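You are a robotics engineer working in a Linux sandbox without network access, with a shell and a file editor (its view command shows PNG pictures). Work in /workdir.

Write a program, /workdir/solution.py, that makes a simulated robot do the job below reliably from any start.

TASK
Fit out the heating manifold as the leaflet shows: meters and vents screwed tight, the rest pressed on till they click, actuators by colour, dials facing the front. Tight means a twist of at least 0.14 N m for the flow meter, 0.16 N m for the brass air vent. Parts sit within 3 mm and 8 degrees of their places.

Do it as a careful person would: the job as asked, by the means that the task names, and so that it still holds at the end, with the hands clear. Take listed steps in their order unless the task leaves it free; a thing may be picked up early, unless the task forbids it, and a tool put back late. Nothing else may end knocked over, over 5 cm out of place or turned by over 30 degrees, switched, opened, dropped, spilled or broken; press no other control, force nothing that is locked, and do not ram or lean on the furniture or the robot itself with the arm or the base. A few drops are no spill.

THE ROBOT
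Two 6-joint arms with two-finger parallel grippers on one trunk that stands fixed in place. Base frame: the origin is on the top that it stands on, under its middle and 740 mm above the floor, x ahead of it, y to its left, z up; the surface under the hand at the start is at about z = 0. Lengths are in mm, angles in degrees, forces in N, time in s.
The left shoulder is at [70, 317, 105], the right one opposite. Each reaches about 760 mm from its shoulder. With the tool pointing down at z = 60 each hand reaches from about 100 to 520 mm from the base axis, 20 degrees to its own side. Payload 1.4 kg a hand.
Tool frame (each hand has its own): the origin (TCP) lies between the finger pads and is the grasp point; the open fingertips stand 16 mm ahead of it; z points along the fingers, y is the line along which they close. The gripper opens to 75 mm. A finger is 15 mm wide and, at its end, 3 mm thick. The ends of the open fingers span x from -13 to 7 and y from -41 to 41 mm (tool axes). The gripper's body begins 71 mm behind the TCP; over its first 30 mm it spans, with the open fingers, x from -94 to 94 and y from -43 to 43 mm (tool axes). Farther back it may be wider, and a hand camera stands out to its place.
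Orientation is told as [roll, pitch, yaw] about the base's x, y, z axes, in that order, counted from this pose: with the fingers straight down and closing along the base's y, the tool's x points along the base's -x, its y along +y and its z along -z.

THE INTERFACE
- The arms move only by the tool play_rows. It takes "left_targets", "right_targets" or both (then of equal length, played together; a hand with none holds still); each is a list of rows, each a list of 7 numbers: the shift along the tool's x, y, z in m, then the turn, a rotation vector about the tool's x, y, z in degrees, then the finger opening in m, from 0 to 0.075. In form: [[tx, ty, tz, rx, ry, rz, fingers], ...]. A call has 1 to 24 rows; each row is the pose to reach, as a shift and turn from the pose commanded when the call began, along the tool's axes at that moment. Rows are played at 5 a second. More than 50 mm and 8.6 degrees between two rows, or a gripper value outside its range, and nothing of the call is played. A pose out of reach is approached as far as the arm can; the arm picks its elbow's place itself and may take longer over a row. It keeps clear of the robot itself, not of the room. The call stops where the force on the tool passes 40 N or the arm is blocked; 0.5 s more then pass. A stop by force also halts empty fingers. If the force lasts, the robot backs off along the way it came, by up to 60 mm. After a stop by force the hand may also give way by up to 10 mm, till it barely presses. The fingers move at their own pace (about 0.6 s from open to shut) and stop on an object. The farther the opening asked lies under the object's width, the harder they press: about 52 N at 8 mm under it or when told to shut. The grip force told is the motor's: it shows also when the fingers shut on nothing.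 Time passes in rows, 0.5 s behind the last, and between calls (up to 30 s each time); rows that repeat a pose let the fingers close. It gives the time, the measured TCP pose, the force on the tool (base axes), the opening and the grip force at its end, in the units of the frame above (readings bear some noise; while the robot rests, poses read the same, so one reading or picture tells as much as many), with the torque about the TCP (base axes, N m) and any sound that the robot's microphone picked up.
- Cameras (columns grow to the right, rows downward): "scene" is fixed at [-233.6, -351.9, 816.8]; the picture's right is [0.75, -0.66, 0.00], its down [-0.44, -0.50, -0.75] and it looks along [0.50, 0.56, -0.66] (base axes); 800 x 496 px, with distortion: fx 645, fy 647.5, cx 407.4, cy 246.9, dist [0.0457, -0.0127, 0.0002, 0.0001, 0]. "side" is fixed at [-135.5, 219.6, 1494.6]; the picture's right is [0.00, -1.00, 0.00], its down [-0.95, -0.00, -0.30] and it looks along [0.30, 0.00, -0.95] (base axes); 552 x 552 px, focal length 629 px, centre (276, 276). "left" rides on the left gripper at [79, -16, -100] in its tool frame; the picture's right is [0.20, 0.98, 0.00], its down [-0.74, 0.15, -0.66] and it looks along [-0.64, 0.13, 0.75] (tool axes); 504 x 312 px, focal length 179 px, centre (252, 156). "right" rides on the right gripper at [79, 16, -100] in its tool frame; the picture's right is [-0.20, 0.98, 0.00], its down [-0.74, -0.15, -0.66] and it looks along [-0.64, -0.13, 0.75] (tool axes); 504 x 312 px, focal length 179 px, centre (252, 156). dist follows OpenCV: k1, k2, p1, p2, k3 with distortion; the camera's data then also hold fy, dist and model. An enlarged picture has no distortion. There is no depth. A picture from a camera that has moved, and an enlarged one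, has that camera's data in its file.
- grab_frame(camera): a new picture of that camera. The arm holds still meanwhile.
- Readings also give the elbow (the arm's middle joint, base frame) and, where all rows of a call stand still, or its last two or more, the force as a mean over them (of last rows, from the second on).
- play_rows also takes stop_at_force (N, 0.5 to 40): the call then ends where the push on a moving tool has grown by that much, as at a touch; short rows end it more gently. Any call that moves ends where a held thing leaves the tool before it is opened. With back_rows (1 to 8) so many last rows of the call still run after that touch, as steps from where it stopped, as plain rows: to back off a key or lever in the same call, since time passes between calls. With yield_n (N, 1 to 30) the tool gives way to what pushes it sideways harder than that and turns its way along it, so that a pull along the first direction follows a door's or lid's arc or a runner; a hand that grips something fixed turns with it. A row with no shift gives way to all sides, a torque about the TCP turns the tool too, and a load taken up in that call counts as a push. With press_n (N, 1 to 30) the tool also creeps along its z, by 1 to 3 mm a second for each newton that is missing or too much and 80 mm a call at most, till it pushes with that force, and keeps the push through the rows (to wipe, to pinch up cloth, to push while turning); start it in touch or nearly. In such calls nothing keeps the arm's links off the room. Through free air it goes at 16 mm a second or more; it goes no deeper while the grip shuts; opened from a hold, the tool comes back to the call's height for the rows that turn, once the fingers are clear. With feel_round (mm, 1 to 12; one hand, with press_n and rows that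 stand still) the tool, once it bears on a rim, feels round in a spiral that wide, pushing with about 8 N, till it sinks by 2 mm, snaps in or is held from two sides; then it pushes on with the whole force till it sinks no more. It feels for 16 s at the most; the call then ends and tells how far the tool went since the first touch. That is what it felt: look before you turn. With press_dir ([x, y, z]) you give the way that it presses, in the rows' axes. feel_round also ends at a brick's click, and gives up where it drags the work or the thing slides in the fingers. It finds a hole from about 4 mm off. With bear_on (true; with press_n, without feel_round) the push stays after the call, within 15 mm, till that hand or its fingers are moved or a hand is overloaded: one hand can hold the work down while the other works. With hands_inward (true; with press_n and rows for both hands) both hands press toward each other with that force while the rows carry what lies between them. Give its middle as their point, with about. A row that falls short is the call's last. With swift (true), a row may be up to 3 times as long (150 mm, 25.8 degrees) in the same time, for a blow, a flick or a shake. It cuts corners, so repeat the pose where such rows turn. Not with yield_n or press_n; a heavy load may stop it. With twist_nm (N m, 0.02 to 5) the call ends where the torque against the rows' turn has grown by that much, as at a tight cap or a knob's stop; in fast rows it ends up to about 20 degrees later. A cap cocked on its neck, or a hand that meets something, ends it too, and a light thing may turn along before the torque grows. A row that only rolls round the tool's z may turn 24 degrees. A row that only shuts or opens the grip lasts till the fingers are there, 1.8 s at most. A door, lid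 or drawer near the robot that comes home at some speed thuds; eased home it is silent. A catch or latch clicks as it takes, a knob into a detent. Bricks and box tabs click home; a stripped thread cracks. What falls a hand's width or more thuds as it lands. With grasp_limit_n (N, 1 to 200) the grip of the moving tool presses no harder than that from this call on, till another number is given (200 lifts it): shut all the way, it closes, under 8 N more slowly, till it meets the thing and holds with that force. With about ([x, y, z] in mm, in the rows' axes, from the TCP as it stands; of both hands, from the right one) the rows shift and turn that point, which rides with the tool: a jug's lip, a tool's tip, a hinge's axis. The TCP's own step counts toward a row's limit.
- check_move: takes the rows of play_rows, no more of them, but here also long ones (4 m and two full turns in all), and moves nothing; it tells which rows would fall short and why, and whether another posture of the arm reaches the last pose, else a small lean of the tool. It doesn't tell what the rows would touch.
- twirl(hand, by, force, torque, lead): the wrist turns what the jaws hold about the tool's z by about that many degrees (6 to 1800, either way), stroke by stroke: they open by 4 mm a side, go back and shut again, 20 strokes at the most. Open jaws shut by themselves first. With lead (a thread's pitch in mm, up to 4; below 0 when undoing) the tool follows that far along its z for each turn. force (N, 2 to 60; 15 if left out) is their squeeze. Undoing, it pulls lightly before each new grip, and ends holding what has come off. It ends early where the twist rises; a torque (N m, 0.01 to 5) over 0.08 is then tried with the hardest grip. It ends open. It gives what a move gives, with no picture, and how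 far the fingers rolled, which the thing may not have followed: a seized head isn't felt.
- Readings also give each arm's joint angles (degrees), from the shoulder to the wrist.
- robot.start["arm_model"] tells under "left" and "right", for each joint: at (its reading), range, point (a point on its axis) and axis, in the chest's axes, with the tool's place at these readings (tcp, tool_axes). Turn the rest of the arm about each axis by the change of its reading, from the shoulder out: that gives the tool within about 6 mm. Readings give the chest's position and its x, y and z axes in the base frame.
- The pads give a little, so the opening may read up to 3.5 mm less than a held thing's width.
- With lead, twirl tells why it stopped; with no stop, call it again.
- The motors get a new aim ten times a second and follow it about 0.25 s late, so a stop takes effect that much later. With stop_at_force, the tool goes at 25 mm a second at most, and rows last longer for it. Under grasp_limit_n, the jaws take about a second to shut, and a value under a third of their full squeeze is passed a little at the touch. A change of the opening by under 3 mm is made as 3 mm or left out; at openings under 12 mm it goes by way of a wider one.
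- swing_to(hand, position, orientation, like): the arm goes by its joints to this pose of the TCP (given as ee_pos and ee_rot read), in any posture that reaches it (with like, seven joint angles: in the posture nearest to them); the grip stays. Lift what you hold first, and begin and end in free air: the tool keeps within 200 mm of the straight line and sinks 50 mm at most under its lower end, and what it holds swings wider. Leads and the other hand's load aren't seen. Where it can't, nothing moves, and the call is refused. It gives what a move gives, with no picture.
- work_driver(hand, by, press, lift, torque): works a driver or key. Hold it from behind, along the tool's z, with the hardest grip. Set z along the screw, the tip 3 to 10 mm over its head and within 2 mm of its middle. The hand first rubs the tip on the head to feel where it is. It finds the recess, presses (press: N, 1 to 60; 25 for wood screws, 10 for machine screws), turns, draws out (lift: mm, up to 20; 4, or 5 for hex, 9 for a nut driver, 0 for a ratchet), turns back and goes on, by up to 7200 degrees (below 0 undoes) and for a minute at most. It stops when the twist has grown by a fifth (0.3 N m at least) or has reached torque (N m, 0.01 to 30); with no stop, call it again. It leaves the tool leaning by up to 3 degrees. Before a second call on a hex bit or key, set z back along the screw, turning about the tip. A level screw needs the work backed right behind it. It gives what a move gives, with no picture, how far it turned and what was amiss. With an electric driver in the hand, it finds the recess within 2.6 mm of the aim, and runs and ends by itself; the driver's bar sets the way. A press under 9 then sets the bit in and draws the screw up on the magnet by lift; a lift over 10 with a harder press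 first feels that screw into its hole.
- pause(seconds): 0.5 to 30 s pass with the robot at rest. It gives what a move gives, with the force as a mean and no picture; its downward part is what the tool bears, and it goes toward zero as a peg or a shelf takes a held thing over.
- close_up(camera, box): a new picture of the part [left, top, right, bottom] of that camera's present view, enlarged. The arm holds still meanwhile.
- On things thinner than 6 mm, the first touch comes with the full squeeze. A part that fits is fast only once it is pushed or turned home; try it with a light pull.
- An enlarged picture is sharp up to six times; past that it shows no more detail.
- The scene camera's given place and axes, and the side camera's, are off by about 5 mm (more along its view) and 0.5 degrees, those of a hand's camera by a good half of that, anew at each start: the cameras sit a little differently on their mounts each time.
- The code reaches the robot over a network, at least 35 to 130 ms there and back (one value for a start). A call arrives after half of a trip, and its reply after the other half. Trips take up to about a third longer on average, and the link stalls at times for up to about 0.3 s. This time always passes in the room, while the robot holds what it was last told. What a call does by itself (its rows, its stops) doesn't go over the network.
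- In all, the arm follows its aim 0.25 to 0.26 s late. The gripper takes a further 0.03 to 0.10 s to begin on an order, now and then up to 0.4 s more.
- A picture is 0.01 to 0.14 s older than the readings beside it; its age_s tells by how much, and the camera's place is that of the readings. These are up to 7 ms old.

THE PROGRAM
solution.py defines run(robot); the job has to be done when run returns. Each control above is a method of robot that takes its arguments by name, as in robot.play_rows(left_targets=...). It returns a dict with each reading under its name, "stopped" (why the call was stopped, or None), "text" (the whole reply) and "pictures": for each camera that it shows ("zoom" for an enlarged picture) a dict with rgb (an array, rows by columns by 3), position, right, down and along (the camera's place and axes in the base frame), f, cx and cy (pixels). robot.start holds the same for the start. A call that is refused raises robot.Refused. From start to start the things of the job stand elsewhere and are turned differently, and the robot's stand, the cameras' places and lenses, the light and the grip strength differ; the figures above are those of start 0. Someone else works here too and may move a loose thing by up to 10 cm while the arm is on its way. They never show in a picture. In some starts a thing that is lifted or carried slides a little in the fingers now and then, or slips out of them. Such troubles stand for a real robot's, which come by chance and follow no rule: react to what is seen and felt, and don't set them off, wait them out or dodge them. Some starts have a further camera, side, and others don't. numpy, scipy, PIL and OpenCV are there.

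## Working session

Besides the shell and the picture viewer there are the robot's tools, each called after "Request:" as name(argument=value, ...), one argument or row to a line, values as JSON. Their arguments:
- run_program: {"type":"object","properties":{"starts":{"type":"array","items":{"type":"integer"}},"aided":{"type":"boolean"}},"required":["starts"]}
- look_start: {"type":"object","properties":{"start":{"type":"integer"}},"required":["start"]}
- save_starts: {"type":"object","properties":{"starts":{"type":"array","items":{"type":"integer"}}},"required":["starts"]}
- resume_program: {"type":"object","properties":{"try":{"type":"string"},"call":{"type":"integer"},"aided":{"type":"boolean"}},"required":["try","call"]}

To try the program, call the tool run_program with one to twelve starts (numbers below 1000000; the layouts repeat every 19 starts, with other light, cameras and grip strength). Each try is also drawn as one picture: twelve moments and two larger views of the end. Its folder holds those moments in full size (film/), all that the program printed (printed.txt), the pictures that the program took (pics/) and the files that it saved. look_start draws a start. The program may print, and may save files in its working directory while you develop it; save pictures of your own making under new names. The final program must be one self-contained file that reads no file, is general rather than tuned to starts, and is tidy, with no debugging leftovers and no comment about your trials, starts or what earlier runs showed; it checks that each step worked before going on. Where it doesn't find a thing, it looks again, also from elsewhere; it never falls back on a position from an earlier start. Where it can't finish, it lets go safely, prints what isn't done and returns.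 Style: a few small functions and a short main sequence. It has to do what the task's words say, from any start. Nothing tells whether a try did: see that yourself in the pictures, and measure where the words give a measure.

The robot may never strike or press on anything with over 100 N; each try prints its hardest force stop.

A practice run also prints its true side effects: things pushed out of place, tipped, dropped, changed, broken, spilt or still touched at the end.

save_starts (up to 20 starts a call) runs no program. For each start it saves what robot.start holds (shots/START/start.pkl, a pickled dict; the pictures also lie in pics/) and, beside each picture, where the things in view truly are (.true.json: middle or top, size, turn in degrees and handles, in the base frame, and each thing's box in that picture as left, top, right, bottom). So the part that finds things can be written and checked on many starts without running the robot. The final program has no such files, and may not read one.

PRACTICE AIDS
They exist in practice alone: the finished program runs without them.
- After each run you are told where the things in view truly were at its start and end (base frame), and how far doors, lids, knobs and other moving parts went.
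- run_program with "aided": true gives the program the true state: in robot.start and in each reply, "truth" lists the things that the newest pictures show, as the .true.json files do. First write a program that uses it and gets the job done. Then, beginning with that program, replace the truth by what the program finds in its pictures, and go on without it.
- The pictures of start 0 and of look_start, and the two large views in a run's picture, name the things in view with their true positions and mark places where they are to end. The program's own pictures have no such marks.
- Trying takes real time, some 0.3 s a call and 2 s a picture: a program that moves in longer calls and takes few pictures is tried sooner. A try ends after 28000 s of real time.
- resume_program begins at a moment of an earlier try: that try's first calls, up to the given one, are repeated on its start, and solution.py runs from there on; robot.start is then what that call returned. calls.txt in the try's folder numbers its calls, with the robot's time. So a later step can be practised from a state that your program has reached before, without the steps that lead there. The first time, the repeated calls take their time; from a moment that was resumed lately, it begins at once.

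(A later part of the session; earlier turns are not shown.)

```bash
cd /workdir; cat src/h_work.py
```

```text
from g_plan import *
# ---------------------------------------------------------------- looking closely


def about(point, T):
    """The motion T as made about a point."""
    return shift(*point) @ T @ shift(*-point)


def inspect(bench, arm, part):
    """Fits a loose part's pose to close pictures. If they don't show it, it is lost; but not twice running."""
    others, seen = [*bench.visible(part), arm.gripper()], Thing(part.solids, part.T)
    x, y, yaw = grid(range(-12, 13, 2), range(-12, 13, 2), [0] if all_round(part, part.T) else range(-20, 21, 5))
    poses, whole = shift(x, y) @ about(part.centre(), rz(yaw)) @ part.T, arm.look()
    seen.T = poses[(rate_poses(whole, seen, poses, 2, others, 3) - np.hypot(x, y) / 400).argmax()]
    view = arm.zoom(seen.corners())
    seen.T, support = refine([view], seen, [4, 3, 2, 1, 0.7], [4, 4, 2.5, 0.3, 0.3, 8], others)
    gained, most = colour_evidence(whole, seen, bench.visible(part))
    log("  inspect", part.name, support, gained / most, seen.centre() - part.centre(), to_twist(seen.T @ inv(part.T))[3:])  # DBG
    snap("inspect " + part.name, view, [seen], others)  # DBG
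    if support > 0.4 and gained > 0:
        part.T, part.doubted = seen.T, False
    elif not part.doubted:
        raise Lost(f"the {part.name} is not where it was")


def see_held(bench, arm):
    """Fits the held part's pose in the fingers to close pictures."""
    part, tool = arm.held, arm.tool()
    others, whole = [arm.gripper()], arm.look()
    x, z, pitch = grid(range(-8, 9, 2), range(-8, 13, 2), range(-28, 29, 4))
    poses = tool @ shift(x, 0, z) @ about(np.array([0, 0, 6.0]), ry(pitch)) @ arm.hold
    rates = rate_poses(whole, part, poses, 1.5, others, 3) - np.sqrt(x ** 2 + z ** 2 + pitch ** 2 / 4) / 120
    seen = Thing(part.solids, poses[rates.argmax()])
    view = arm.zoom(seen.corners())
    T, support = refine([view], seen, [3, 2, 1, 0.7], [2, 1.5, 2, 1.5, 4, 1.5], others, tool)
    log("  held", support, to_twist(inv(tool) @ T @ inv(arm.hold)), "coarse", x[rates.argmax()], z[rates.argmax()], pitch[rates.argmax()])  # DBG
    snap("held " + part.name, view, [Thing(part.solids, T)], others)  # DBG
    if support > 0.35:
        part.T, arm.hold = T, inv(tool) @ T


def see_seat(bench, arm, seat):
    """Corrects the arm's place by close pictures of the manifold round a seat."""
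    views = [arm.zoom(seat[:3, 3] + box((-50, 0, 50), (-70, 0, 70), (-15, 25)), 0), arm.look()]
    others = [arm.gripper(), *(part for part in bench.parts if part.seated or part is arm.held)]
    T, support = refine(views, bench.manifold, [5, 3, 2, 1, 0.7], [4, 4, 4, 0.4, 0.4, 0.4], others)
    log("  seat", support, apply(T @ inv(bench.manifold.T), seat[:3, 3]) - seat[:3, 3])  # DBG
    snap("seat", views[0], [Thing(bench.manifold.solids, T)], others)  # DBG
    if support < 0.4:
        raise Setback("the manifold is not seen well")
    arm.local = bench.manifold.T @ inv(T) @ arm.local
    arm.take(arm.reply)


def search(bench, part, near):
    """Looks for a part round a place, then all over the bench."""
    for arm in bench.arms:
        arm.grip(75)
    x, y = np.mgrid[-120:121:20, -120:121:20]
    views, part.T = [], None
    for points, most in ((np.dstack([x + near[0], y + near[1], 0 * x + 10]), 4), (cells(bench, 10, 12), 14)):
        tour(bench, points, views, most, 1)
        locate(bench, views, [part])
        if part.T is not None:
            return


# ---------------------------------------------------------------- moving the parts


class Lost(Setback):
    """The part in work is not where it was thought to be."""


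def close_on(arm, part, grasp, T):
    """Brings the open fingers round a part along the tool, and grips it."""
    back = max(BACK, lift_of(part, part.T) - 15)
    arm.way_out = T @ shift(z=-back)
    arm.settle(T @ shift(z=12 - back), arm.way_out, 1.2)
    arm.line(T, 4)
    log("   at", to_twist(inv(T) @ arm.tool()))  # DBG
    arm.grip(0)
    log("  grip", arm.width, "for", grasp.width, arm.reply[arm.name + "_grasp_force"])  # DBG
    if not -6 < arm.width - grasp.width < 4:
        raise (Setback if part.seated else Lost)(f"the fingers missed the {part.name}")
    arm.held, arm.hold, arm.grasp = part, inv(T) @ part.T, grasp


def release(arm):
    """Lets go of the held part where it is and takes the fingers away."""
    part, arm.held = arm.held, None
    T = arm.tool()
    arm.grip(opening_for(arm.grasp.width, part.T))
    arm.way_out = T @ shift(z=-max(BACK, lift_of(part, part.T) - 15))
    arm.withdraw()


def pick(bench, part, arm, grasp, T):
    tool, before = inv(part.T) @ T, part.T
    arm.grip(opening_for(grasp.width, part.T))
    bench.travel(arm, arm.reaching(T @ shift(z=-BACK - 5)))
    inspect(bench, arm, part)
    if norm(apply(before, part.middle) - part.centre()) > 9 or angle_between(before[:3, 2], part.T[:3, 2]) > 12:
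        raise Setback(f"the {part.name} has shifted")
    T, lift = part.T @ tool, lift_of(part, part.T)
    close_on(arm, part, grasp, T)
    arm.way_out = shift(z=lift) @ T if lift else arm.way_out
    arm.withdraw()
    see_held(bench, arm)


def drag(bench, part, arm, T, move):
    """Draws a part over the table with the shut fingers set on it."""
    arm.grip(0, 10)
    bench.travel(arm, arm.reaching(T @ shift(z=-BACK)))
    before = part.centre()
    inspect(bench, arm, part)
    T = shift(*(part.centre() - before)) @ T
    arm.way_out = T @ shift(z=-BACK)
    arm.settle(T @ shift(z=-8), T @ shift(z=-22), 1.5)
    arm.line(shift(z=-7) @ T, 3)
    start = apply(arm.tool(), arm.point())
    arm.line(move @ shift(z=-7) @ T, 4)
    gone = apply(arm.tool(), arm.point()) - start
    log("  dragged", gone, "for", move[:3, 3], "z", arm.tool()[2, 3] - T[2, 3], arm.reply[arm.name + "_ft_force"])  # DBG
    part.T = shift(*gone[:2]) @ part.T
    arm.lead = np.zeros(6)
    arm.play([arm.q])
    arm.way_out = shift(z=8) @ arm.tool() @ shift(z=-BACK)
    arm.withdraw()
    inspect(bench, arm, part)


def set_down(bench, arm, P):
    part, T = arm.held, P @ inv(arm.hold)
    bench.travel(arm, arm.reaching(T @ shift(z=-BACK)))
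    see_held(bench, arm)
    T = P @ inv(arm.hold)
    arm.settle(shift(z=10) @ T, shift(z=22) @ T, 2)
    arm.line(shift(z=-2.5) @ T, 3)
    log("  down", to_twist(inv(P) @ part.T))  # DBG
    part.T = shift(*(part.T - P)[:2, 3]) @ P
    release(arm)


def put_on(bench, arm, seat):
    """Lines the held part up over its seat and lowers it till it is engaged."""
    part, edges = arm.held, EDGES[arm.held.kind]

    def above(height):
        return shift(z=height) @ seat @ inv(arm.hold)

    bench.travel(arm, arm.reaching(above(lift_of(part, seat)), arm.point()))
    for nudge in (0, 1, -1, 2, -2):
        arm.way_out = above(lift_of(part, seat))
        arm.settle(above(edges[0] + 10), above(edges[0] + 22), 8)
        arm.lead = arm.aim - arm.q
        see_seat(bench, arm, seat)
        see_held(bench, arm)
        aside = shift(*nudge * 1.2 * unit((arm.camera() - seat)[:2, 3]))
        for edge in edges:
            arm.settle(aside @ above(edge + 4), aside @ above(edge + 16), 0.6)
        arm.sounds = ""
        arm.line(aside @ above(-3), 3)
        log("  lowered", (part.T - seat)[:3, 3], "tilt", angle_between(part.T[:3, 2], UP), arm.reply[arm.name + "_ft_force"])  # DBG
        if thread_caught(bench, arm, seat) if part.kind in THREADED else part.T[2, 3] - seat[2, 3] < edges[-1] - 2.5:
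            part.seated = True
            return
        arm.withdraw()
    raise Setback(f"the {part.name} does not go on")


# ---------------------------------------------------------------- fastening


def free_arc(bench, arm, seat):
    """How far the hand can turn the held part on its seat, either way from where it is."""
    part, upright = arm.held, seat @ rz(heading((inv(seat) @ arm.held.T)[:3, 0]))
    free = eases(bench, arm, part, upright[None], [Grasp(inv(arm.hold), arm.grasp.width)], lifted=False)[0, 0]
    free = free > min(3, free[0] - 1)
    return [15 * sign * np.argmin(np.r_[free[::sign][sign > 0:][:12], False]) for sign in (1, -1)]


def swivel(arm, seat, T, start, end, **options):
    """Takes the tool along an arc about a seat's axis; the angles count from the pose T."""
    angles = np.linspace(start, end, int(abs(end - start) / 7) + 2)[1:]
    return arm.follow(about(seat[:3, 3], rz(angles)) @ T, **options)


def thread_caught(bench, arm, seat):
    """Gives a lowered part its first turn, and tries it with a light pull."""
    part = arm.held
    swivel(arm, seat, arm.tool(arm.aim - arm.lead), 0, max(free_arc(bench, arm, seat)[1], -120))
    T, height = shift(z=EDGES[part.kind][0]) @ about(seat[:3, 3], rz(heading((inv(seat) @ part.T)[:3, 0]))) @ seat @ inv(arm.hold), part.T[2, 3]
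    log("  turned", (part.T - seat)[:3, 3], arm.reply[arm.name + "_wrist_torque"])  # DBG
    arm.way_out = shift(z=25) @ T
    arm.line(shift(z=14) @ T, 3)
    rise = part.T[2, 3] - height
    log("  pulled", rise, arm.reply[arm.name + "_ft_force"])  # DBG
    if rise < 3.5:
        arm.line(T, 4)
    return rise < 3.5


def regrasp(bench, part, seat):
    """Grips a part that is on its seat from above."""
    grasps = [grasp for grasp in GRASPS[part.kind] if grasp.steep and not grasp.cost]
    ease = np.array([eases(bench, arm, part, [part.T], grasps, lifted=False)[0] for arm in bench.arms])
    k, g, spin = np.unravel_index(ease.argmax(), ease.shape)
    take_seated(bench, bench.arms[k], part, grasps[g], part.T @ spins(part)[spin] @ grasps[g].tool)
    return bench.arms[k]


def take_seated(bench, arm, part, grasp, T):
    arm.grip(opening_for(grasp.width, part.T))
    bench.travel(arm, arm.reaching(T @ shift(z=-max(BACK, lift_of(part, part.T) - 15))))
    see_seat(bench, arm, part.T)
    close_on(arm, part, grasp, T)


def tighten(bench, arm, seat):
    """Screws the held part down, stroke by stroke, till the twist rises."""
    part, turned = arm.held, 0
    start, end = free_arc(bench, arm, seat)
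    start, end = min(start, max(end, -60) + 135), max(end, min(start, 60) - 135)
    T = shift(z=4) @ seat @ rz(heading((inv(seat) @ part.T)[:3, 0])) @ inv(arm.hold)
    log("  arc", start, end)  # DBG
    angle = 0
    while turned < 2200:
        arm.held = None
        arm.grip(arm.grasp.width + 10)
        swivel(arm, seat, T, angle, start)
        log("   back", to_twist(inv(about(seat[:3, 3], rz(start)) @ T) @ arm.tool()))  # DBG
        arm.grip(0, dict(meter=44, vent=25)[part.kind])
        if arm.width < arm.grasp.width - 6:
            raise Lost(f"the {part.name} has left its port")
        arm.held, angle = part, end
        stop = swivel(arm, seat, T, start, end, twist_nm=0.22)
        log("   stroke", turned, stop, arm.width, arm.reply[arm.name + "_wrist_torque"], arm.reply[arm.name + "_ft_force"])  # DBG
        if stop:
            return
        turned += start - end
    raise Setback(f"the {part.name} does not get tight")


def press(arm):
    """Presses the held part down, ever harder, till it clicks; tells whether it did."""
    for force in (8, 14, 20, 26, 32):
        if "snap" not in arm.sounds:
            arm.push(force)
            log("   push", force, arm.held.T[:3, 3], arm.reply[arm.name + "_ft_force"])  # DBG
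    arm.push(0)
    return "snap" in arm.sounds


def turn_dial(bench, part, seat):
    """Turns a dial in its socket till it is as the seat has it; gives the arm that holds it then."""
    grasps = [grasp for grasp in GRASPS["dial"] if grasp.steep]
    for _ in range(4):
        yaw, tries = heading((inv(seat) @ part.T)[:3, 0]), []
        for arm, end in product(bench.arms, (-yaw, 360 * np.sign(yaw) - yaw)):
            angles = np.linspace(0, end, 25)
            ease = np.minimum.accumulate(eases(bench, arm, part, part.T @ rz(angles), grasps, lifted=False))
            worth = np.minimum(ease, 4) * 100 + ease * 3 - abs(end - angles)[:, None, None] - abs(end) / 20
            k, g, spin = np.unravel_index(worth.argmax(), worth.shape)
            tries.append((worth.max(), arm, grasps[g], spins(part)[spin], angles[k], k == 24))
        _, arm, grasp, spin, angle, arrived = max(tries, key=lambda t: t[0])
        log("  turn dial", yaw, angle, _)  # DBG
        T = part.T @ spin @ grasp.tool
        take_seated(bench, arm, part, grasp, T)
        swivel(arm, seat, T, 0, angle * 0.7)
        arm.sounds = ""
        swivel(arm, seat, T, angle * 0.7, angle)
        log("  turned", to_twist(inv(seat) @ part.T))  # DBG
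        if arrived:
            return arm
        leave_seated(arm, seat)
    raise Setback("the dial can't be turned to the front")


def leave_seated(arm, seat):
    part = arm.held
    height = np.clip(part.T[2, 3] - seat[2, 3], 0, 8)
    part.T = shift(z=height) @ seat @ rz(heading((inv(seat) @ part.T)[:3, 0]))
    release(arm)


def fasten(bench, part, seat):
    arm = next((arm for arm in bench.arms if arm.held), None)
    if arm and (part.kind == "dial" or not arm.grasp.steep):
        arm = leave_seated(arm, seat)
    arm = turn_dial(bench, part, seat) if part.kind == "dial" else arm or regrasp(bench, part, seat)
    if part.kind in THREADED:
        tighten(bench, arm, seat)
    elif not press(arm):
        leave_seated(arm, seat)
        part.T = part.T @ rz(180)
        raise Setback(f"the {part.name} did not click")
    leave_seated(arm, seat)
    check_seated(bench, arm, part, seat)
    part.fitted = True


def check_seated(bench, arm, part, seat):
    see_seat(bench, arm, seat)
    part.T = seat @ rz(heading((inv(seat) @ part.T)[:3, 0]))
    view, others = arm.zoom(part.corners()), [*bench.visible(part), arm.gripper()]
    T, support = refine([view], part, [4, 3, 2, 1, 0.7], [0.7, 0.7, 4, 1, 1, 6], others)
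    log("  check", part.name, support, to_twist(inv(seat) @ T))  # DBG
    snap("check " + part.name, view, [Thing(part.solids, T)], others)  # DBG


# ---------------------------------------------------------------- the job


def seats(bench):
    """What goes where, in the leaflet's order."""
    front, rear = (bench.manifold.T @ bar for bar in BARS)
    return ([("meter", front @ shift(0, y, 86)) for y in PORTS]
            + [("collar", front @ shift(0, y, 83.2)) for y in PORTS]
            + [("vent", bar @ shift(0, VENT_Y, 86)) for bar in (front, rear)]
            + [(f"{colour} actuator", rear @ shift(0, y, 88.6)) for y, colour in zip(PORTS, bench.zones)]
            + [(f"{colour} handle", bar @ shift(0, VALVE_Y, 90.7) @ rz(90)) for colour, bar in (("blue", rear), ("red", front))]
            + [("dial", bar @ shift(0, DIAL_Y, 84.5)) for bar in (rear, front)])


def fetch(bench, part, seat):
    """Picks a part up, or first draws it into the open."""
    ease, *plan = plan_pick(bench, part, seat)
    log(" pick", part.name, part.centre(), ease, plan[0].name, GRASPS[part.kind].index(plan[1]))  # DBG
    if ease < 4 and not lift_of(part, part.T):
        drag_ease, *drag_plan = plan_drag(bench, part)
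        log(" drag", drag_ease)  # DBG
        if drag_ease > max(ease + 1, -2):
            return drag(bench, part, *drag_plan)
    if ease < -1:
        raise Lost(f"the {part.name} is out of reach")
    pick(bench, part, *plan)


def deliver(bench, arm, seat):
    """Takes the held part to its seat, or to a place where it can be gripped better."""
    takes = np.array([[20 if other is arm else -99] for other in bench.arms])
    ease, _, _, P = route(bench, arm.held, seat, [Grasp(inv(arm.hold), arm.grasp.width)], takes)
    log(" deliver", ease, P[:3, 3])  # DBG
    (put_on if P[2, 3] > 75 else set_down)(bench, arm, P)


def recover(bench, part, seat, trouble):
    """Frees the hands after a setback."""
    for arm in bench.arms:
        with suppress(Setback):
            if arm.held and (arm.width < arm.grasp.width - 6 or "left the tool" in str(trouble)):
                arm.held, trouble = None, Lost()
            if arm.held and part.seated:
                leave_seated(arm, seat)
            if not arm.held and arm.way_out is not None and arm.opening < 1 < arm.width:
                arm.grip(min(arm.width + 12, 75))
            arm.withdraw()
    if isinstance(trouble, Lost):
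        part.seated, part.doubted = False, True
        with suppress(Setback):
            search(bench, part, seat[:3, 3] if part.T is None else part.centre())


def install(bench, name, seat):
    """Gets one part onto its seat and fast; tells whether that worked."""
    spare = [part for part in bench.parts if part.name == name and not part.fitted]
    part, setbacks = max(spare, key=lambda part: -99 if part.T is None else pick_ease(bench, part, part.T)), 0
    part = next((p for p in spare if p.seated or any(a.held is p for a in bench.arms)), part)  # DBG
    log("==", name)  # DBG
    for _ in range(24):
        holder = next((arm for arm in bench.arms if arm.held), None)
        keep(name, bench)  # DBG
        try:
            if part.T is None:
                raise Lost(f"the {name} has not been seen")
            elif part.seated:
                fasten(bench, part, seat)
                return True
            elif holder:
                deliver(bench, holder, seat)
            else:
                fetch(bench, part, seat)
        except Setback as trouble:
            log("!! SETBACK", trouble)  # DBG
            recover(bench, part, seat, trouble)
            setbacks += 1
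            if setbacks > 6:
                break
    return False
```

```bash
cd /workdir; cat src/g_plan.py src/e_bench.py
```

```text
from f_find import *
# ---------------------------------------------------------------- planning

EASY, BACK = 6, 40
THREADED = ("meter", "vent")
# How far above its seat a part meets each edge that it has to pass.
EDGES = dict(meter=[7.5], vent=[7.5], collar=[73, 37.5], actuator=[12.4], handle=[10], dial=[24.3])


class Grasp:
    """A way to hold a part: the tool's pose in the part's frame, the width there, and how much it is avoided."""

    def __init__(self, tool, width, cost=0):
        self.tool, self.width, self.cost = tool, width, cost
        self.steep = tool[2, 2] < -0.93


def across(width, height, ahead, pitches, turn=np.eye(4), cost=0):
    """Grasps of the point at a height on a part's axis, which lies so far ahead of the TCP."""
    return [Grasp(shift(z=height) @ turn @ ry(-pitch) @ DOWN @ shift(z=-ahead), width, cost) for pitch in pitches]


STEEP, FLAT = (0, 8, -15, 15, -30, 30, 45), (60, 75, 90, 110, 130, -50, -70, -90, -110, -130)
GRASPS = dict(
    meter=across(19, 57, 0, STEEP) + across(19, 48, 8, FLAT),
    vent=across(34, 44, 0, STEEP) + across(32, 33, 3, FLAT),
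    collar=across(33, 11, 9, STEEP) + across(33, 11, 4, FLAT) + across(33, 17, 11, STEEP, cost=3),
    actuator=across(42, 40, 0, STEEP) + across(42, 40, 5, FLAT) + across(42, 42, 10, STEEP, cost=3),
    handle=across(18, 10, 8, STEEP) + across(60, 15, 10, (68, *FLAT), rz(90))
    + across(16, 8, 10, STEEP, rx(90)) + across(16, 8, 10, STEEP, rx(90) @ rz(180)),
    dial=across(14, 55, 0, STEEP, rz(90))
    + [grasp for angle in (0, -25, 25, -50, 50, 130, 155, 180, 205, 230)
       for grasp in across(40, 51, 11.5, FLAT[:5], rx(angle), cost=abs(angle) > 0)])


def spins(part):
    """The turns about its axis that leave a part the same."""
    return rz(np.arange(0, 360, 180 if part.kind in ("handle", "dial") else 15))


def lift_of(part, T):
    """How far a part has to rise straight up to get clear; 0 on the table, which it leaves along the tool."""
    return EDGES[part.kind][0] + 25 if T[2, 3] > 75 else 25 * racked(T)


def way_eases(bench, arm, part, T, openings, ways):
    """The least gap (mm) or joint reserve (degrees) at tool poses and on the ways (poses, openings) from them."""
    reach, things = reserve(arm.joints(T)), bench.obstacles(arm, part)
    ease = np.where(T[..., 2, 2] < 0.1, np.minimum(reach + 1, 12), -99)
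    for way, openings in [(T, openings), *ways]:
        for opening in np.unique(openings):
            k = (ease > -3) & (openings == opening)
            q = arm.reaching(way[k])
            room, q = reserve(q) + 6, np.nan_to_num(q)
            ease[k] = np.min([ease[k], room, clearance(things, arm.balls(q, opening), 12), arm.self_gaps(q, opening)], 0)
    return np.where(ease > -3, np.minimum(ease, 8 + ease / 10) + np.minimum(reach, 30) / 30, -99)


def eases(bench, arm, part, poses, grasps, lifted=True):
    """How freely an arm takes or leaves a part, by pose, grasp and spin."""
    T = np.asarray(poses)[:, None, None] @ spins(part) @ np.array([grasp.tool for grasp in grasps])[:, None]
    widths, costs = np.array([(grasp.width, grasp.cost) for grasp in grasps]).T[..., None]
    lift = lift_of(part, poses[0])
    openings = opening_for(widths, poses[0])
    ways = [(T @ shift(z=-k * max(BACK, lift - 15)), openings) for k in (0.5, 1)]
    ways += [(shift(z=k * lift) @ T, widths) for k in (0.4, 0.7, 1) if lift and lifted]
    return way_eases(bench, arm, part, T, openings, ways) - costs - T[..., 2, 2]


def opening_for(width, T):
    return np.minimum(width + (10 if T[2, 3] > 75 else 14), 75)


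def pick_ease(bench, part, T):
    return max(eases(bench, arm, part, [T], GRASPS[part.kind]).max() for arm in bench.arms)


def free_poses(bench, part):
    """Poses at free places of the table in which a part can be left for a while."""
    points = cells(bench, 15, 8).reshape(-1, 3)
    room = clearance([*bench.visible(part), *bench.walls, *STAND], np.insert(points, 3, 0, axis=1)[:, None], 110)
    room = np.where((room > 45) & (points[:, 0] > 110), room, -1e3)
    left, right = (norm(points - arm.foot[:3, 3], axis=1) for arm in bench.arms)
    poses = []
    for off in (abs(left - 400), abs(right - 400), abs(left - 290), abs(right - 290), *[np.maximum(left, right)] * 2):
        place = points[(room - 0.4 * off).argmax()]
        room = np.where(norm(points - place, axis=1) < 100, -1e3, room)
        poses += [shift(*place[:2]) @ rz(yaw) @ rest for rest in rests(part)[:1 + (part.kind == "actuator")]
                  for yaw in ([0] if all_round(part, rest) else range(0, 360, 30))]
    return np.array(poses)


def route(bench, part, seat, grasps, takes, direct=True):
    """The first move on a part's easiest way to its seat: ease, arm, grasp and the part's next pose.

    `takes` tells how easily each arm gets each grasp now. Where no grasp serves at both ends, the part
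    is left on the table and taken anew, twice at the most.
    """
    every = grasps + [grasp for grasp in GRASPS[part.kind] if grasp not in grasps]
    goals = seat @ rz(np.arange(0, 180, 15)) if part.kind == "dial" else seat[None]
    puts = np.array([eases(bench, arm, part, goals, every) for arm in bench.arms])
    if part.kind in THREADED:
        puts = np.min([np.roll(puts, k, -1) for k in range(4)], 0)
    puts -= 1.5 * np.array([not grasp.steep for grasp in every])[:, None]
    onward = puts - 99 * (not direct)
    if np.minimum(takes, onward.max((1, 3))[:, :len(grasps)]).max() < EASY:
        spots = free_poses(bench, part)
        stays = np.array([eases(bench, arm, part, spots, every) for arm in bench.arms])
        worth = puts.max((1, 3))
        for _ in range(2):
            spot_worth = np.minimum(stays.max(3), worth[:, None]).max((0, 2)) - 2
            relays = np.minimum(stays, spot_worth[:, None, None]) + stays / 100
            worth = np.maximum(worth, relays.max((1, 3)))
        goals, onward = np.r_[goals, spots], np.concatenate([onward, relays], 1)
    onward, takes = onward[:, :, :len(grasps)], takes[:, None, :, None]
    total = np.minimum(takes, onward) + (takes + onward) / 20
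    arm, goal, grasp, spin = np.unravel_index(total.argmax(), total.shape)
    return total.max(), bench.arms[arm], grasps[grasp], goals[goal] @ spins(part)[spin]


def plan_pick(bench, part, seat, direct=True):
    """The ease of a part's way to its seat, and the arm, the grasp and the tool's pose for its first pick."""
    grasps = GRASPS[part.kind]
    takes = np.array([eases(bench, arm, part, [part.T], grasps)[0] for arm in bench.arms])
    ease, arm, grasp, _ = route(bench, part, seat, grasps, takes.max(2), direct)
    spin = takes[bench.arms.index(arm), grasps.index(grasp)].argmax()
    return ease, arm, grasp, part.T @ spins(part)[spin] @ grasp.tool


def plan_drag(bench, part):
    """How shut fingers set on a hemmed-in part draw it into the open: ease, arm, the tool's pose and the shift."""
    top = apply(part.T, (0, 0, 51)) if part.kind == "dial" else part.centre()
    top[2] = part.corners()[:, 2].max() - 5 * (part.kind == "collar" and all_round(part, part.T))
    azimuth, lean, roll = grid(range(0, 360, 20), (0, 12, 24, 36, 48), range(0, 360, 20))
    T = shift(*top) @ rz(azimuth) @ ry(-lean) @ rz(roll - azimuth) @ DOWN @ shift(z=-16)
    starts = {arm: way_eases(bench, arm, part, T, 0, [(T @ shift(z=-BACK), 0)]) - lean / 30 for arm in bench.arms}
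    things, best = [*bench.visible(part), *bench.walls, *STAND], (-99, None, None, None)
    for direction, length in product(range(0, 360, 20), (35, 65, 105)):
        path = shift(*np.outer(apply(rz(direction), (length, 0, 0)), np.linspace(0, 1, 8)))
        gaps = clearance(things, balls_at(path @ part.T, part.balls), 8)
        if gaps.min() > min(gaps[0], 3) - 2 and gaps[-1] >= 8:
            after = pick_ease(bench, part, path[-1] @ part.T) - 1
            for arm, start in starts.items() if after > best[0] else ():
                k = np.argsort(-start)[:60]
                ease = np.minimum(start[k], way_eases(bench, arm, part, path[-1] @ T[k], 0, [(S @ T[k], 0) for S in path[2:-1:2]]))
                worth = min(ease.max(), after) + after / 10 + gaps.mean() / 4 - length / 70 - 2
                best = max(best, (worth, arm, T[k[ease.argmax()]], path[-1]), key=lambda b: b[0])
    return best
from d_arm import *
# ---------------------------------------------------------------- the bench

RNG = np.random.default_rng(0)
KIT = ([("meter", None)] * 4 + [("collar", None)] * 4 + [("vent", None)] * 2 + [("actuator", c) for c in ZONES]
       + [("handle", "red"), ("handle", "blue")] + [("dial", None)] * 2)
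LANDMARKS = box((0, 90), (-160, -40, 80, 220), (50, 120))


class Part(Thing):
    """A part of the kit. Its pose is None while its place is unknown."""

    def __init__(self, kind, colour):
        super().__init__(part_solids(kind, colour))
        self.kind, self.colour, self.balls = kind, colour, filling(self.solids)
        self.seated = self.fitted = self.doubted = False
        self.name = f"{colour} {kind}" if colour else kind


class Bench:
    """All that is known of the workplace."""

    def __init__(self, robot):
        self.robot, self.arms = robot, [Arm(robot, name) for name in ("left", "right")]
        self.manifold, self.parts = Thing(bar_solids(0) + bar_solids(1)), [Part(*entry) for entry in KIT]
        self.table = block((-200, 900), (-1200, 1200), (-60, -5))
        self.leaflet, self.rack = Thing(LEAFLET), Thing(RACK)
        self.walls, self.unexplored, self.views, self.false_places = [], [], [], []

    def visible(self, *but):
        return [t for t in (self.manifold, self.leaflet, self.rack, *self.parts) if t.T is not None and t not in but]

    def obstacles(self, arm, *but):
        return [self.table, *self.walls, *self.unexplored, *self.visible(*but),
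                *(other.hull() for other in self.arms if other is not arm)]

    def overview(self):
        picture = self.robot.grab_frame(camera="scene")["pictures"]["scene"]
        return View(picture, camera_pose(picture))

    def travel(self, arm, goal):
        """Takes an arm to a posture through free air."""
        if not np.isfinite(goal).all():
            raise Setback("a pose is out of reach")
        arm.withdraw()
        for other in self.arms:
            if other is not arm and norm(other.aim - PARKED) > 1 and norm(goal - PARKED) > 1:
                self.park(other)
        arm.local, arm.lead = np.eye(4), np.zeros(6)
        load = balls_at(arm.hold, arm.held.balls) if arm.held else np.zeros((0, 4))
        things, start, rise = self.obstacles(arm, arm.held), arm.aim, np.array([0, -1, 0, 0, 0, 0])
        routes = [[start + a * rise, goal + b * rise] for a, b in sorted(product((0, 10, 22, 36), repeat=2), key=sum)]
        routes += [[start + a * rise, (start + goal + PARKED * 2 * w) / (2 + 2 * w) + RNG.normal(0, 15, 6), goal + b * rise]
                   for a, b, w in RNG.uniform(0, (30, 30, 1), (60, 3))]
        best, best_margin = None, -15
        for route in routes:
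            route = np.clip(route, np.minimum(LOWEST + 3, np.minimum(start, goal)), np.maximum(HIGHEST - 3, goal))
            path = np.r_[[start], arm.spaced([start, *route, goal], 20, 6)]
            gaps = np.minimum(clearance(things, arm.balls(path, arm.opening, load), 30), arm.self_gaps(path, arm.opening) + 10)
            gone = np.r_[0, np.cumsum(norm(np.diff(arm.tool(path)[:, :3, 3], axis=0), axis=1))]
            margin = (gaps - np.minimum(np.minimum(gaps[0] + 0.15 * gone, gaps[-1] + 0.15 * (gone[-1] - gone)), 28)).min()
            if margin > best_margin:
                best, best_margin = route, margin
            if margin > -4:
                break
        if best is None:
            raise Setback("there is no free way")
        arm.play([*np.repeat(best, 2, 0), goal, goal, goal])

    def park(self, arm):
        self.travel(arm, PARKED)

    def lookouts(self, arm):
        """Postures high above the bench from which the hand camera looks down on it."""
        q = RNG.uniform((-95, -45, 25, -20, 40, -108), (95, 60, 150, 83, 140, 108), (80000, 6))
        cameras = arm.camera(q)
        q = q[(cameras[:, 2, 2] < -0.2) & (cameras[:, 2, 3] > 200) & (cameras[:, 2, 3] < 400)][:8000]
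        gaps = clearance(self.obstacles(arm), arm.balls(q, 75), 30)
        return q[(gaps >= 30) & (arm.self_gaps(q, 75) > 20)]


def in_sight(arm, postures, points):
    """How far the camera is from each point in each posture; endless where the point is out of the picture or behind the hand."""
    whole = arm.view(arm.lens)
    in_camera = apply(inv(arm.camera(postures)), points)
    pixels = whole.pixels(in_camera)
    u, v = np.moveaxis(pixels - whole.centre, -1, 0)
    free = whole.shows(pixels, 25) & (in_camera[..., 2] > 50) & (v < np.maximum(-40, 0.75 * abs(u) - 85))
    return np.where(free, norm(in_camera, axis=-1), np.inf)


def unlike(postures, q):
    return norm((postures - q) * (1, 1.5, 1, 1, 1, 0.5), axis=1)


def find_manifold(bench):
    view, manifold, best = bench.overview(), bench.manifold, (-1, None)
    for middle in range(-375, 376, 150):
        manifold.T = shift(290, middle)
        x, y, yaw = grid(range(210, 380, 5), range(middle - 75, middle + 75, 5), range(-12, 13, 3))
        poses = shift(x, y) @ rz(yaw)
        scores = rate_poses(view, manifold, poses, 1.5, step=6)
        best = max(best, (scores.max(), poses[scores.argmax()]), key=lambda b: b[0])
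    manifold.T = best[1]
    T, _ = refine([view], manifold, [6, 4, 3], [10, 10, 0.5, 0.05, 0.05, 3])
    manifold.T = shift(*T[:2, 3]) @ rz(heading(T[:3, 0]))
    bench.walls = [block(*sides, manifold.T) for sides in (
        ((430, 900), (-1500, 900), (0, 900)), ((-900, 900), (670, 1100), (0, 900)), ((0, 900), (-1500, -550), (-90, 55)))]
    bench.unexplored = [block((-900, 900), (-1500, 1500), (-500, 160)), block((200, 900), (-1500, 20), (-500, 270), manifold.T)]
    log("manifold", round(best[0], 2), round(_, 2), manifold.T[:2, 3])  # DBG
    return view


def sight_manifold(bench, view, doubt):
    """The camera's pose as the manifold in a view tells it, or None; the view's own may be `doubt` degrees off."""
    seen = Thing(bench.manifold.solids, bench.manifold.T)
    angles = np.arange(-doubt, doubt + 0.1, 1)
    a, b, c = grid(angles, angles, angles[::3])
    poses = view.T @ rx(a) @ ry(b) @ rz(c) @ inv(view.T) @ seen.T
    seen.T = poses[rate_poses(view, seen, poses, 3, view.gripper).argmax()]
    T, support = refine([view], seen, [12, 10, 8, 6, 4, 3, 2], [30] * 3 + [6] * 3, view.gripper, step=4)
    log("  sight", round(support, 2), to_twist(inv(view.T) @ bench.manifold.T @ inv(T) @ view.T))  # DBG
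    return bench.manifold.T @ inv(T) @ view.T if support > 0.45 else None


def fit_error(arm, postures, cameras, points):
    """Sets the arm's error so that its camera is at the poses found."""
    goal = apply(inv(cameras), points)

    def misfit(error):
        arm.error = error
        now = apply(inv(arm.camera(postures)), points)
        return np.r_[(unit(now) - unit(goal)).ravel() * 200, error / ERROR_SPREAD]

    arm.error = least_squares(misfit, arm.error, loss="soft_l1", x_scale=ERROR_SPREAD).x
    log("  fit", np.sqrt((misfit(arm.error)[:-18].reshape(len(postures), -1) ** 2).mean(1)).round(2))  # DBG


def calibrate(bench, arm, count=10):
    """Looks at the manifold from postures that differ widely, to learn how the arm differs from its readings."""
    points, pool = apply(bench.manifold.T, LANDMARKS), bench.lookouts(arm)
    worth = np.minimum(250 / in_sight(arm, pool, points), 1).mean(1)
    pool, worth = pool[worth > 0.5 * worth.max()], worth[worth > 0.5 * worth.max()]
    looks, postures, cameras, novelty = [], [], [], np.full(len(pool), 300.0)
    while len(postures) < count and len(looks) < 2 * count:
        q = pool[(novelty * worth).argmax()]
        novelty = np.minimum(novelty, unlike(pool, q))
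        with suppress(Setback):
            bench.travel(arm, q)
        looks.append((arm.look(), arm.q))
        camera = sight_manifold(bench, looks[-1][0], 12 if len(postures) < 3 else 6)
        if camera is not None:
            postures.append(arm.q)
            cameras.append(camera)
            fit_error(arm, np.array(postures), np.array(cameras), points)
    bench.park(arm)
    for view, q in looks:
        view.T, view.gripper[0].T = arm.camera(q), arm.tool(q)
        bench.views.append(view)
    return len(postures) >= count // 2
```

```bash
cd /workdir; cat src/f_find.py
```

```text
from e_bench import *
# ---------------------------------------------------------------- finding the parts

CELL = 3
RESTS = dict(meter=[ry(92), shift(z=18)], vent=[ry(87), shift(z=19)], collar=[shift(), ry(90)],
             actuator=[shift(), ry(90), ry(180)], handle=[rx(90), shift(), rx(180)], dial=[ry(-90), shift()])
MARKS = dict(meter=("glass", 60), vent=("brass", 40), collar=("red", 11), actuator=(None, 44), handle=(None, 12),
             dial=("mirror", 51))


def rests(part):
    """The poses in which a part can stand or lie (meters and vents stand in the rack), its middle over the origin."""
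    return [shift(*-apply(T, part.middle)[:2], T[2, 3] - apply(T, part.points)[:, 2].min()) @ T for T in RESTS[part.kind]]


def all_round(part, T):
    """Whether a part looks the same however it is turned about the vertical."""
    return part.kind not in ("handle", "dial") and abs(T[2, 2]) > 0.9


def cells(bench, height, every=1):
    """A level sheet of points over the bench."""
    x, y = np.mgrid[-340:425:CELL * every, -640:660:CELL * every]
    return apply(bench.manifold.T, np.dstack([x, y, np.full(x.shape, height)]))


def screens(bench):
    return [thing for thing in (bench.manifold, bench.leaflet, *STAND) if thing.T is not None]


def top_view(bench, views, height):
    """How the tone of each cell differs from that of its surroundings, merged from the views."""
    points, total, weight = cells(bench, height), 0, 0
    for view in views:
        worth = view.worth(points, screens(bench))
        total, weight = total + worth[..., None] * np.log(sample(view.smooth, view.project(points)) + 6), weight + worth
    seen = weight > 0.003
    merged = np.exp(total / np.maximum(weight, 1e-9)[..., None]) - 6
    merged[~seen] = np.median(merged[seen], axis=0)
    return (tone(merged) - tone(cv2.medianBlur(merged.clip(0, 255).astype(np.uint8), 41))) * seen[..., None]


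def resemblance(change, tones, mirror):
    """How much better these tones explain a change of tone than the bare table does, and the most that they could."""
    expected = tones - TONES["table"]
    if mirror:
        change, expected = (v - 0.85 * v.mean(-1, keepdims=True) for v in (change, expected))
    return norm(change, axis=-1) - norm(change - expected, axis=-1), norm(expected, axis=-1)


def patches(change, paint):
    """How clearly each cell of a top view lies in a patch of this paint."""
    gained, most = resemblance(change, TONES[paint], paint == "mirror")
    return cv2.GaussianBlur(np.maximum(gained / most, -0.3).astype(np.float32), (0, 0), 5 / CELL)


def peaks(points, match):
    top = (match == cv2.dilate(match, np.ones((13, 13)))) & (match > 0.05)
    return points[top][np.argsort(-match[top])]


def best_views(views, point, things, count):
    around = point + box((-28, 0, 28), (-28, 0, 28), (5,))[None]
    worth = np.array([view.worth(around, things)[0] for view in views])
    worth = np.minimum(worth.max(1), 0.6) * (worth > 0).mean(1) ** 5
    return [views[k] for k in np.argsort(-worth)[:count] if worth[k] > 0.15 * worth.max()]


def colour_evidence(view, thing, others):
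    """How much better a thing explains the colours in a view than the bare bench does, and the most that it could."""
    middle, across = thing.centre(), view.T[:3, :2].T
    points = middle + grid(*[np.linspace(-1.4, 1.4, 32) * thing.radius] * 2).T @ across
    points = points[view.shows(view.project(points))]
    first, _ = cast([thing, *others, *view.gripper], view.T[:3, 3], points)
    own = np.array([solid in thing.solids for solid in first], bool)
    if not own.any() or all(first):
        return 0.0, 1e-6
    tones = sample(view.tones(1), view.project(points)[None])[0]
    change = tones[own] - np.median(tones[~first.astype(bool)], axis=0)
    paints = [solid.paint for solid in first[own]]
    evidence = resemblance(change, np.array([TONES[paint] for paint in paints]), "mirror" in paints)
    return np.sum(evidence, axis=1) * (thing.radius * 2.8 / 31) ** 2


def racked(T):
    return 12 < T[2, 3] < 30 and T[2, 2] > 0.9


def has_room(part, T, others):
    return clearance(others, balls_at(shift(z=10 * racked(T)) @ T, part.balls)[None])[0] > -7


def fit_at(views, part, rest, place, others):
    """The best pose of a part that rests with its mark near a place, and how well the views bear it out."""
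    trial, tries = Thing(part.solids), []
    x, y = grid(*[range(-15, 16, 3)] * 2)
    for yaw in [0] if all_round(part, rest) else range(0, 360, 20):
        turned = rz(yaw) @ rest
        trial.T = shift(*(place - apply(turned, (0, 0, MARKS[part.kind][1])))[:2]) @ turned
        poses = shift(x, y) @ trial.T
        scores = sum(rate_poses(view, trial, poses, 2) for view in views[:3])
        if has_room(part, poses[scores.argmax()], others):
            tries.append((scores.max(), poses[scores.argmax()]))
    found = [(None, 0, 0, 0)]
    for _, trial.T in sorted(tries, key=lambda t: -t[0])[:3]:
        trial.T, _ = refine(views, trial, [5, 4, 3], [6, 6, 1, 0.2, 0.2, 12], others, step=3)
        found.append((trial.T, *judge(views, trial, others)))
    return max(found, key=lambda f: f[1] * f[3])


def judge(views, thing, others):
    """How well views bear a thing out: edges, likeness of the colours and the weight of that evidence."""
    x, y = grid(*[(-4, -2, 0, 2, 4)] * 2)
    poses, edges, colours = shift(x, y) @ thing.T, [], []
    for view in views:
        scores = rate_poses(view, thing, poses, 1.5, [*others, *view.gripper], 3)
        edges.append(scores.max())
        colours.append(colour_evidence(view, Thing(thing.solids, poses[scores.argmax()]), others))
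    gained, most = np.mean(colours, axis=0)
    return np.mean(edges), gained / most, gained


def sightings(bench, views, top, part, count):
    """Poses that a part may have, each with the weight of the evidence for it."""
    found, others = [], bench.visible() + STAND
    paint, mark = MARKS[part.kind]
    for rest in rests(part):
        height = 15 * round((apply(rest, (0, 0, mark))[2] + 4) / 15)
        places = peaks(cells(bench, height), patches(top(height), paint or part.colour))
        places = places[clearance(others, np.insert(places, 3, 0, axis=1)[:, None]) > 4]
        for place in places[:count]:
            near = best_views(views, place, screens(bench), 4)
            if near:
                T, edges, likeness, weight = fit_at(near, part, rest, place, others)
                log(f"    {part.name} {place.round()} {edges:.2f} {likeness:.2f} {weight:.0f}")  # DBG
                if edges > 0.3 and edges * likeness > (0.05 if part.kind == "vent" else 0.12):
                    found.append((edges * weight * (0.4 if part.kind == "dial" and T[2, 2] > 0.9 else 1), part.name, T))
    return found


def locate(bench, views, wanted):
    """Gives a place to each of the wanted parts that the views show."""
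    top = cache(partial(top_view, bench, views))
    for _ in range(2):
        missing = [part for part in wanted if part.T is None]
        found = [entry for part in {part.name: part for part in missing}.values()
                 for entry in sightings(bench, views, top, part, 3 + sum(p.name == part.name for p in missing))]
        for _, name, T in sorted(found, key=lambda entry: -entry[0]):
            part = next((part for part in missing if part.name == name and part.T is None), None)
            doubted = part and any(norm(apply(T, part.middle) - place) < 20 for place in bench.false_places)
            if part and not doubted and has_room(part, T, bench.visible()):
                part.T = T
                log("  found", name, part.centre().round(), _)  # DBG


def find_leaflet(bench):
    leaflet, middle = bench.leaflet, bench.manifold.T @ shift(210, -330)
    leaflet.T = middle
    views = best_views(bench.views, middle[:3, 3], [bench.manifold], 5)
    x, y, yaw = grid(range(-60, 61, 5), range(-150, 151, 5), range(-14, 15, 2))
    poses = middle @ shift(x, y) @ rz(yaw)
    scores = sum(rate_poses(view, leaflet, poses, 3, [bench.manifold, *view.gripper], 8) for view in views)
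    leaflet.T = poses[scores.argmax()]
    log("leaflet", scores.max() / len(views), to_twist(inv(bench.manifold.T) @ leaflet.T))  # DBG


def find_rack(bench):
    """Finds the rack by the meters and vents that stand in it."""
    points, top = cells(bench, 60), top_view(bench, bench.views, 60)
    match = dict(meter=patches(top, "glass"), vent=patches(top, "brass"))
    anchors = peaks(points, match["meter"])[:12]
    k, x, y, yaw = grid(range(len(anchors)), (-4, 0, 4), (-4, 0, 4), range(-60, 61, 2))
    poses = shift(*anchors[k.astype(int), :2].T) @ shift(x, y) @ rz(yaw) @ shift(64)
    scores = 0
    for kind, holes in RACK_HOLES.items():
        at = apply(inv(bench.manifold.T) @ poses, np.insert(holes, 2, 0, axis=1))
        corner = apply(inv(bench.manifold.T), points[0, 0])
        scores = scores + sample(match[kind], (at - corner)[..., 1::-1] / CELL + 0.5).clip(-0.1, 0.4).sum(1)
    stock = {part: shift(*hole) @ rests(part)[1] for kind, holes in RACK_HOLES.items()
             for part, hole in zip((part for part in bench.parts if part.kind == kind), holes)}
    full = Thing(RACK + [Solid(s.paint, apply(T, s.points)) for part, T in stock.items() for s in part.solids],
                 poses[scores.argmax()])
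    views = best_views(bench.views, full.centre(), screens(bench), 5)
    bench.rack.T, _ = refine(views, full, [8, 6, 5, 4, 3], [6, 6, 0.5, 0.1, 0.1, 5], [bench.manifold], step=3)
    log("rack", scores.max(), _, to_twist(inv(bench.manifold.T) @ bench.rack.T))  # DBG
    for part, T in stock.items():
        part.T = bench.rack.T @ T


def tour(bench, points, views, most, enough=0.25):
    """Adds pictures to the views till a sheet of points has been seen well enough."""
    seen = sum((view.worth(points, screens(bench)) for view in views), np.zeros(points.shape[:2]))
    for arm in sorted(bench.arms, key=lambda arm: norm(points.mean((0, 1)) - arm.foot[:3, 3])):
        pool, flat = bench.lookouts(arm), points.reshape(-1, 3)
        gains = steepness(arm.camera(pool)[:, 2, 3:] - flat[:, 2], in_sight(arm, pool, flat))
        gains *= (norm(flat - arm.foot[:3, 3], axis=1) < 700) & (flat[:, 0] > 0)
        novelty = np.ones(len(pool))
        for _ in range(most):
            need = np.exp(-seen.ravel() / enough)
            worth = (need * (1 - np.exp(-gains / 0.25))).mean(1) * novelty
            if worth.max() < 0.006:
                break
            novelty = np.minimum(novelty, unlike(pool, pool[worth.argmax()]) / 60)
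            with suppress(Setback):
                bench.travel(arm, pool[worth.argmax()])
                views.append(arm.look())
                seen += views[-1].worth(points, screens(bench))
        bench.park(arm)


def read_labels(bench):
    """The colours of the rear bar's labels, from left to right."""
    spots = apply(bench.manifold.T @ BARS[1], np.array([box((-19.2,), (y - 17, y, y + 17), (57, 73)) for y in PORTS])[:, :, None])
    changes = np.zeros((4, 3))
    for view in bench.views:
        flat = spots.reshape(-1, 3)
        _, depth = cast([bench.manifold, *view.gripper], view.T[:3, 3], flat)
        clear = (depth > norm(flat - view.T[:3, 3], axis=1) - 1) & view.shows(view.project(flat))
        if clear.all() and view.T[0, 3] < flat[0, 0] - 60:
            tones = np.median(sample(view.tones(1), view.project(flat).reshape(4, -1, 2)), axis=1)
            changes += tones - tones.mean(0)
    return max(permutations(ZONES), key=lambda order: (changes * [TONES[colour] for colour in order]).sum())


def survey(bench):
    """Learns where everything is."""
    for _ in range(3):
        find_manifold(bench)
        bench.views = []
        for arm in bench.arms:
            bench.park(arm)
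        if all(calibrate(bench, arm) for arm in bench.arms):
            break
    else:
        raise Setback("the manifold was not found")
    for enough in (0.25, 1):
        tour(bench, cells(bench, 10, 12), bench.views, 12, enough)
        for part in bench.parts:
            part.T = None
        find_leaflet(bench)
        find_rack(bench)
        locate(bench, bench.views, bench.parts)
        if all(part.T is not None for part in bench.parts):
            break
    bench.zones = read_labels(bench)
    bench.manifold = Thing(bench.manifold.solids + label_solids(bench.zones), bench.manifold.T)
    bench.unexplored = []
```

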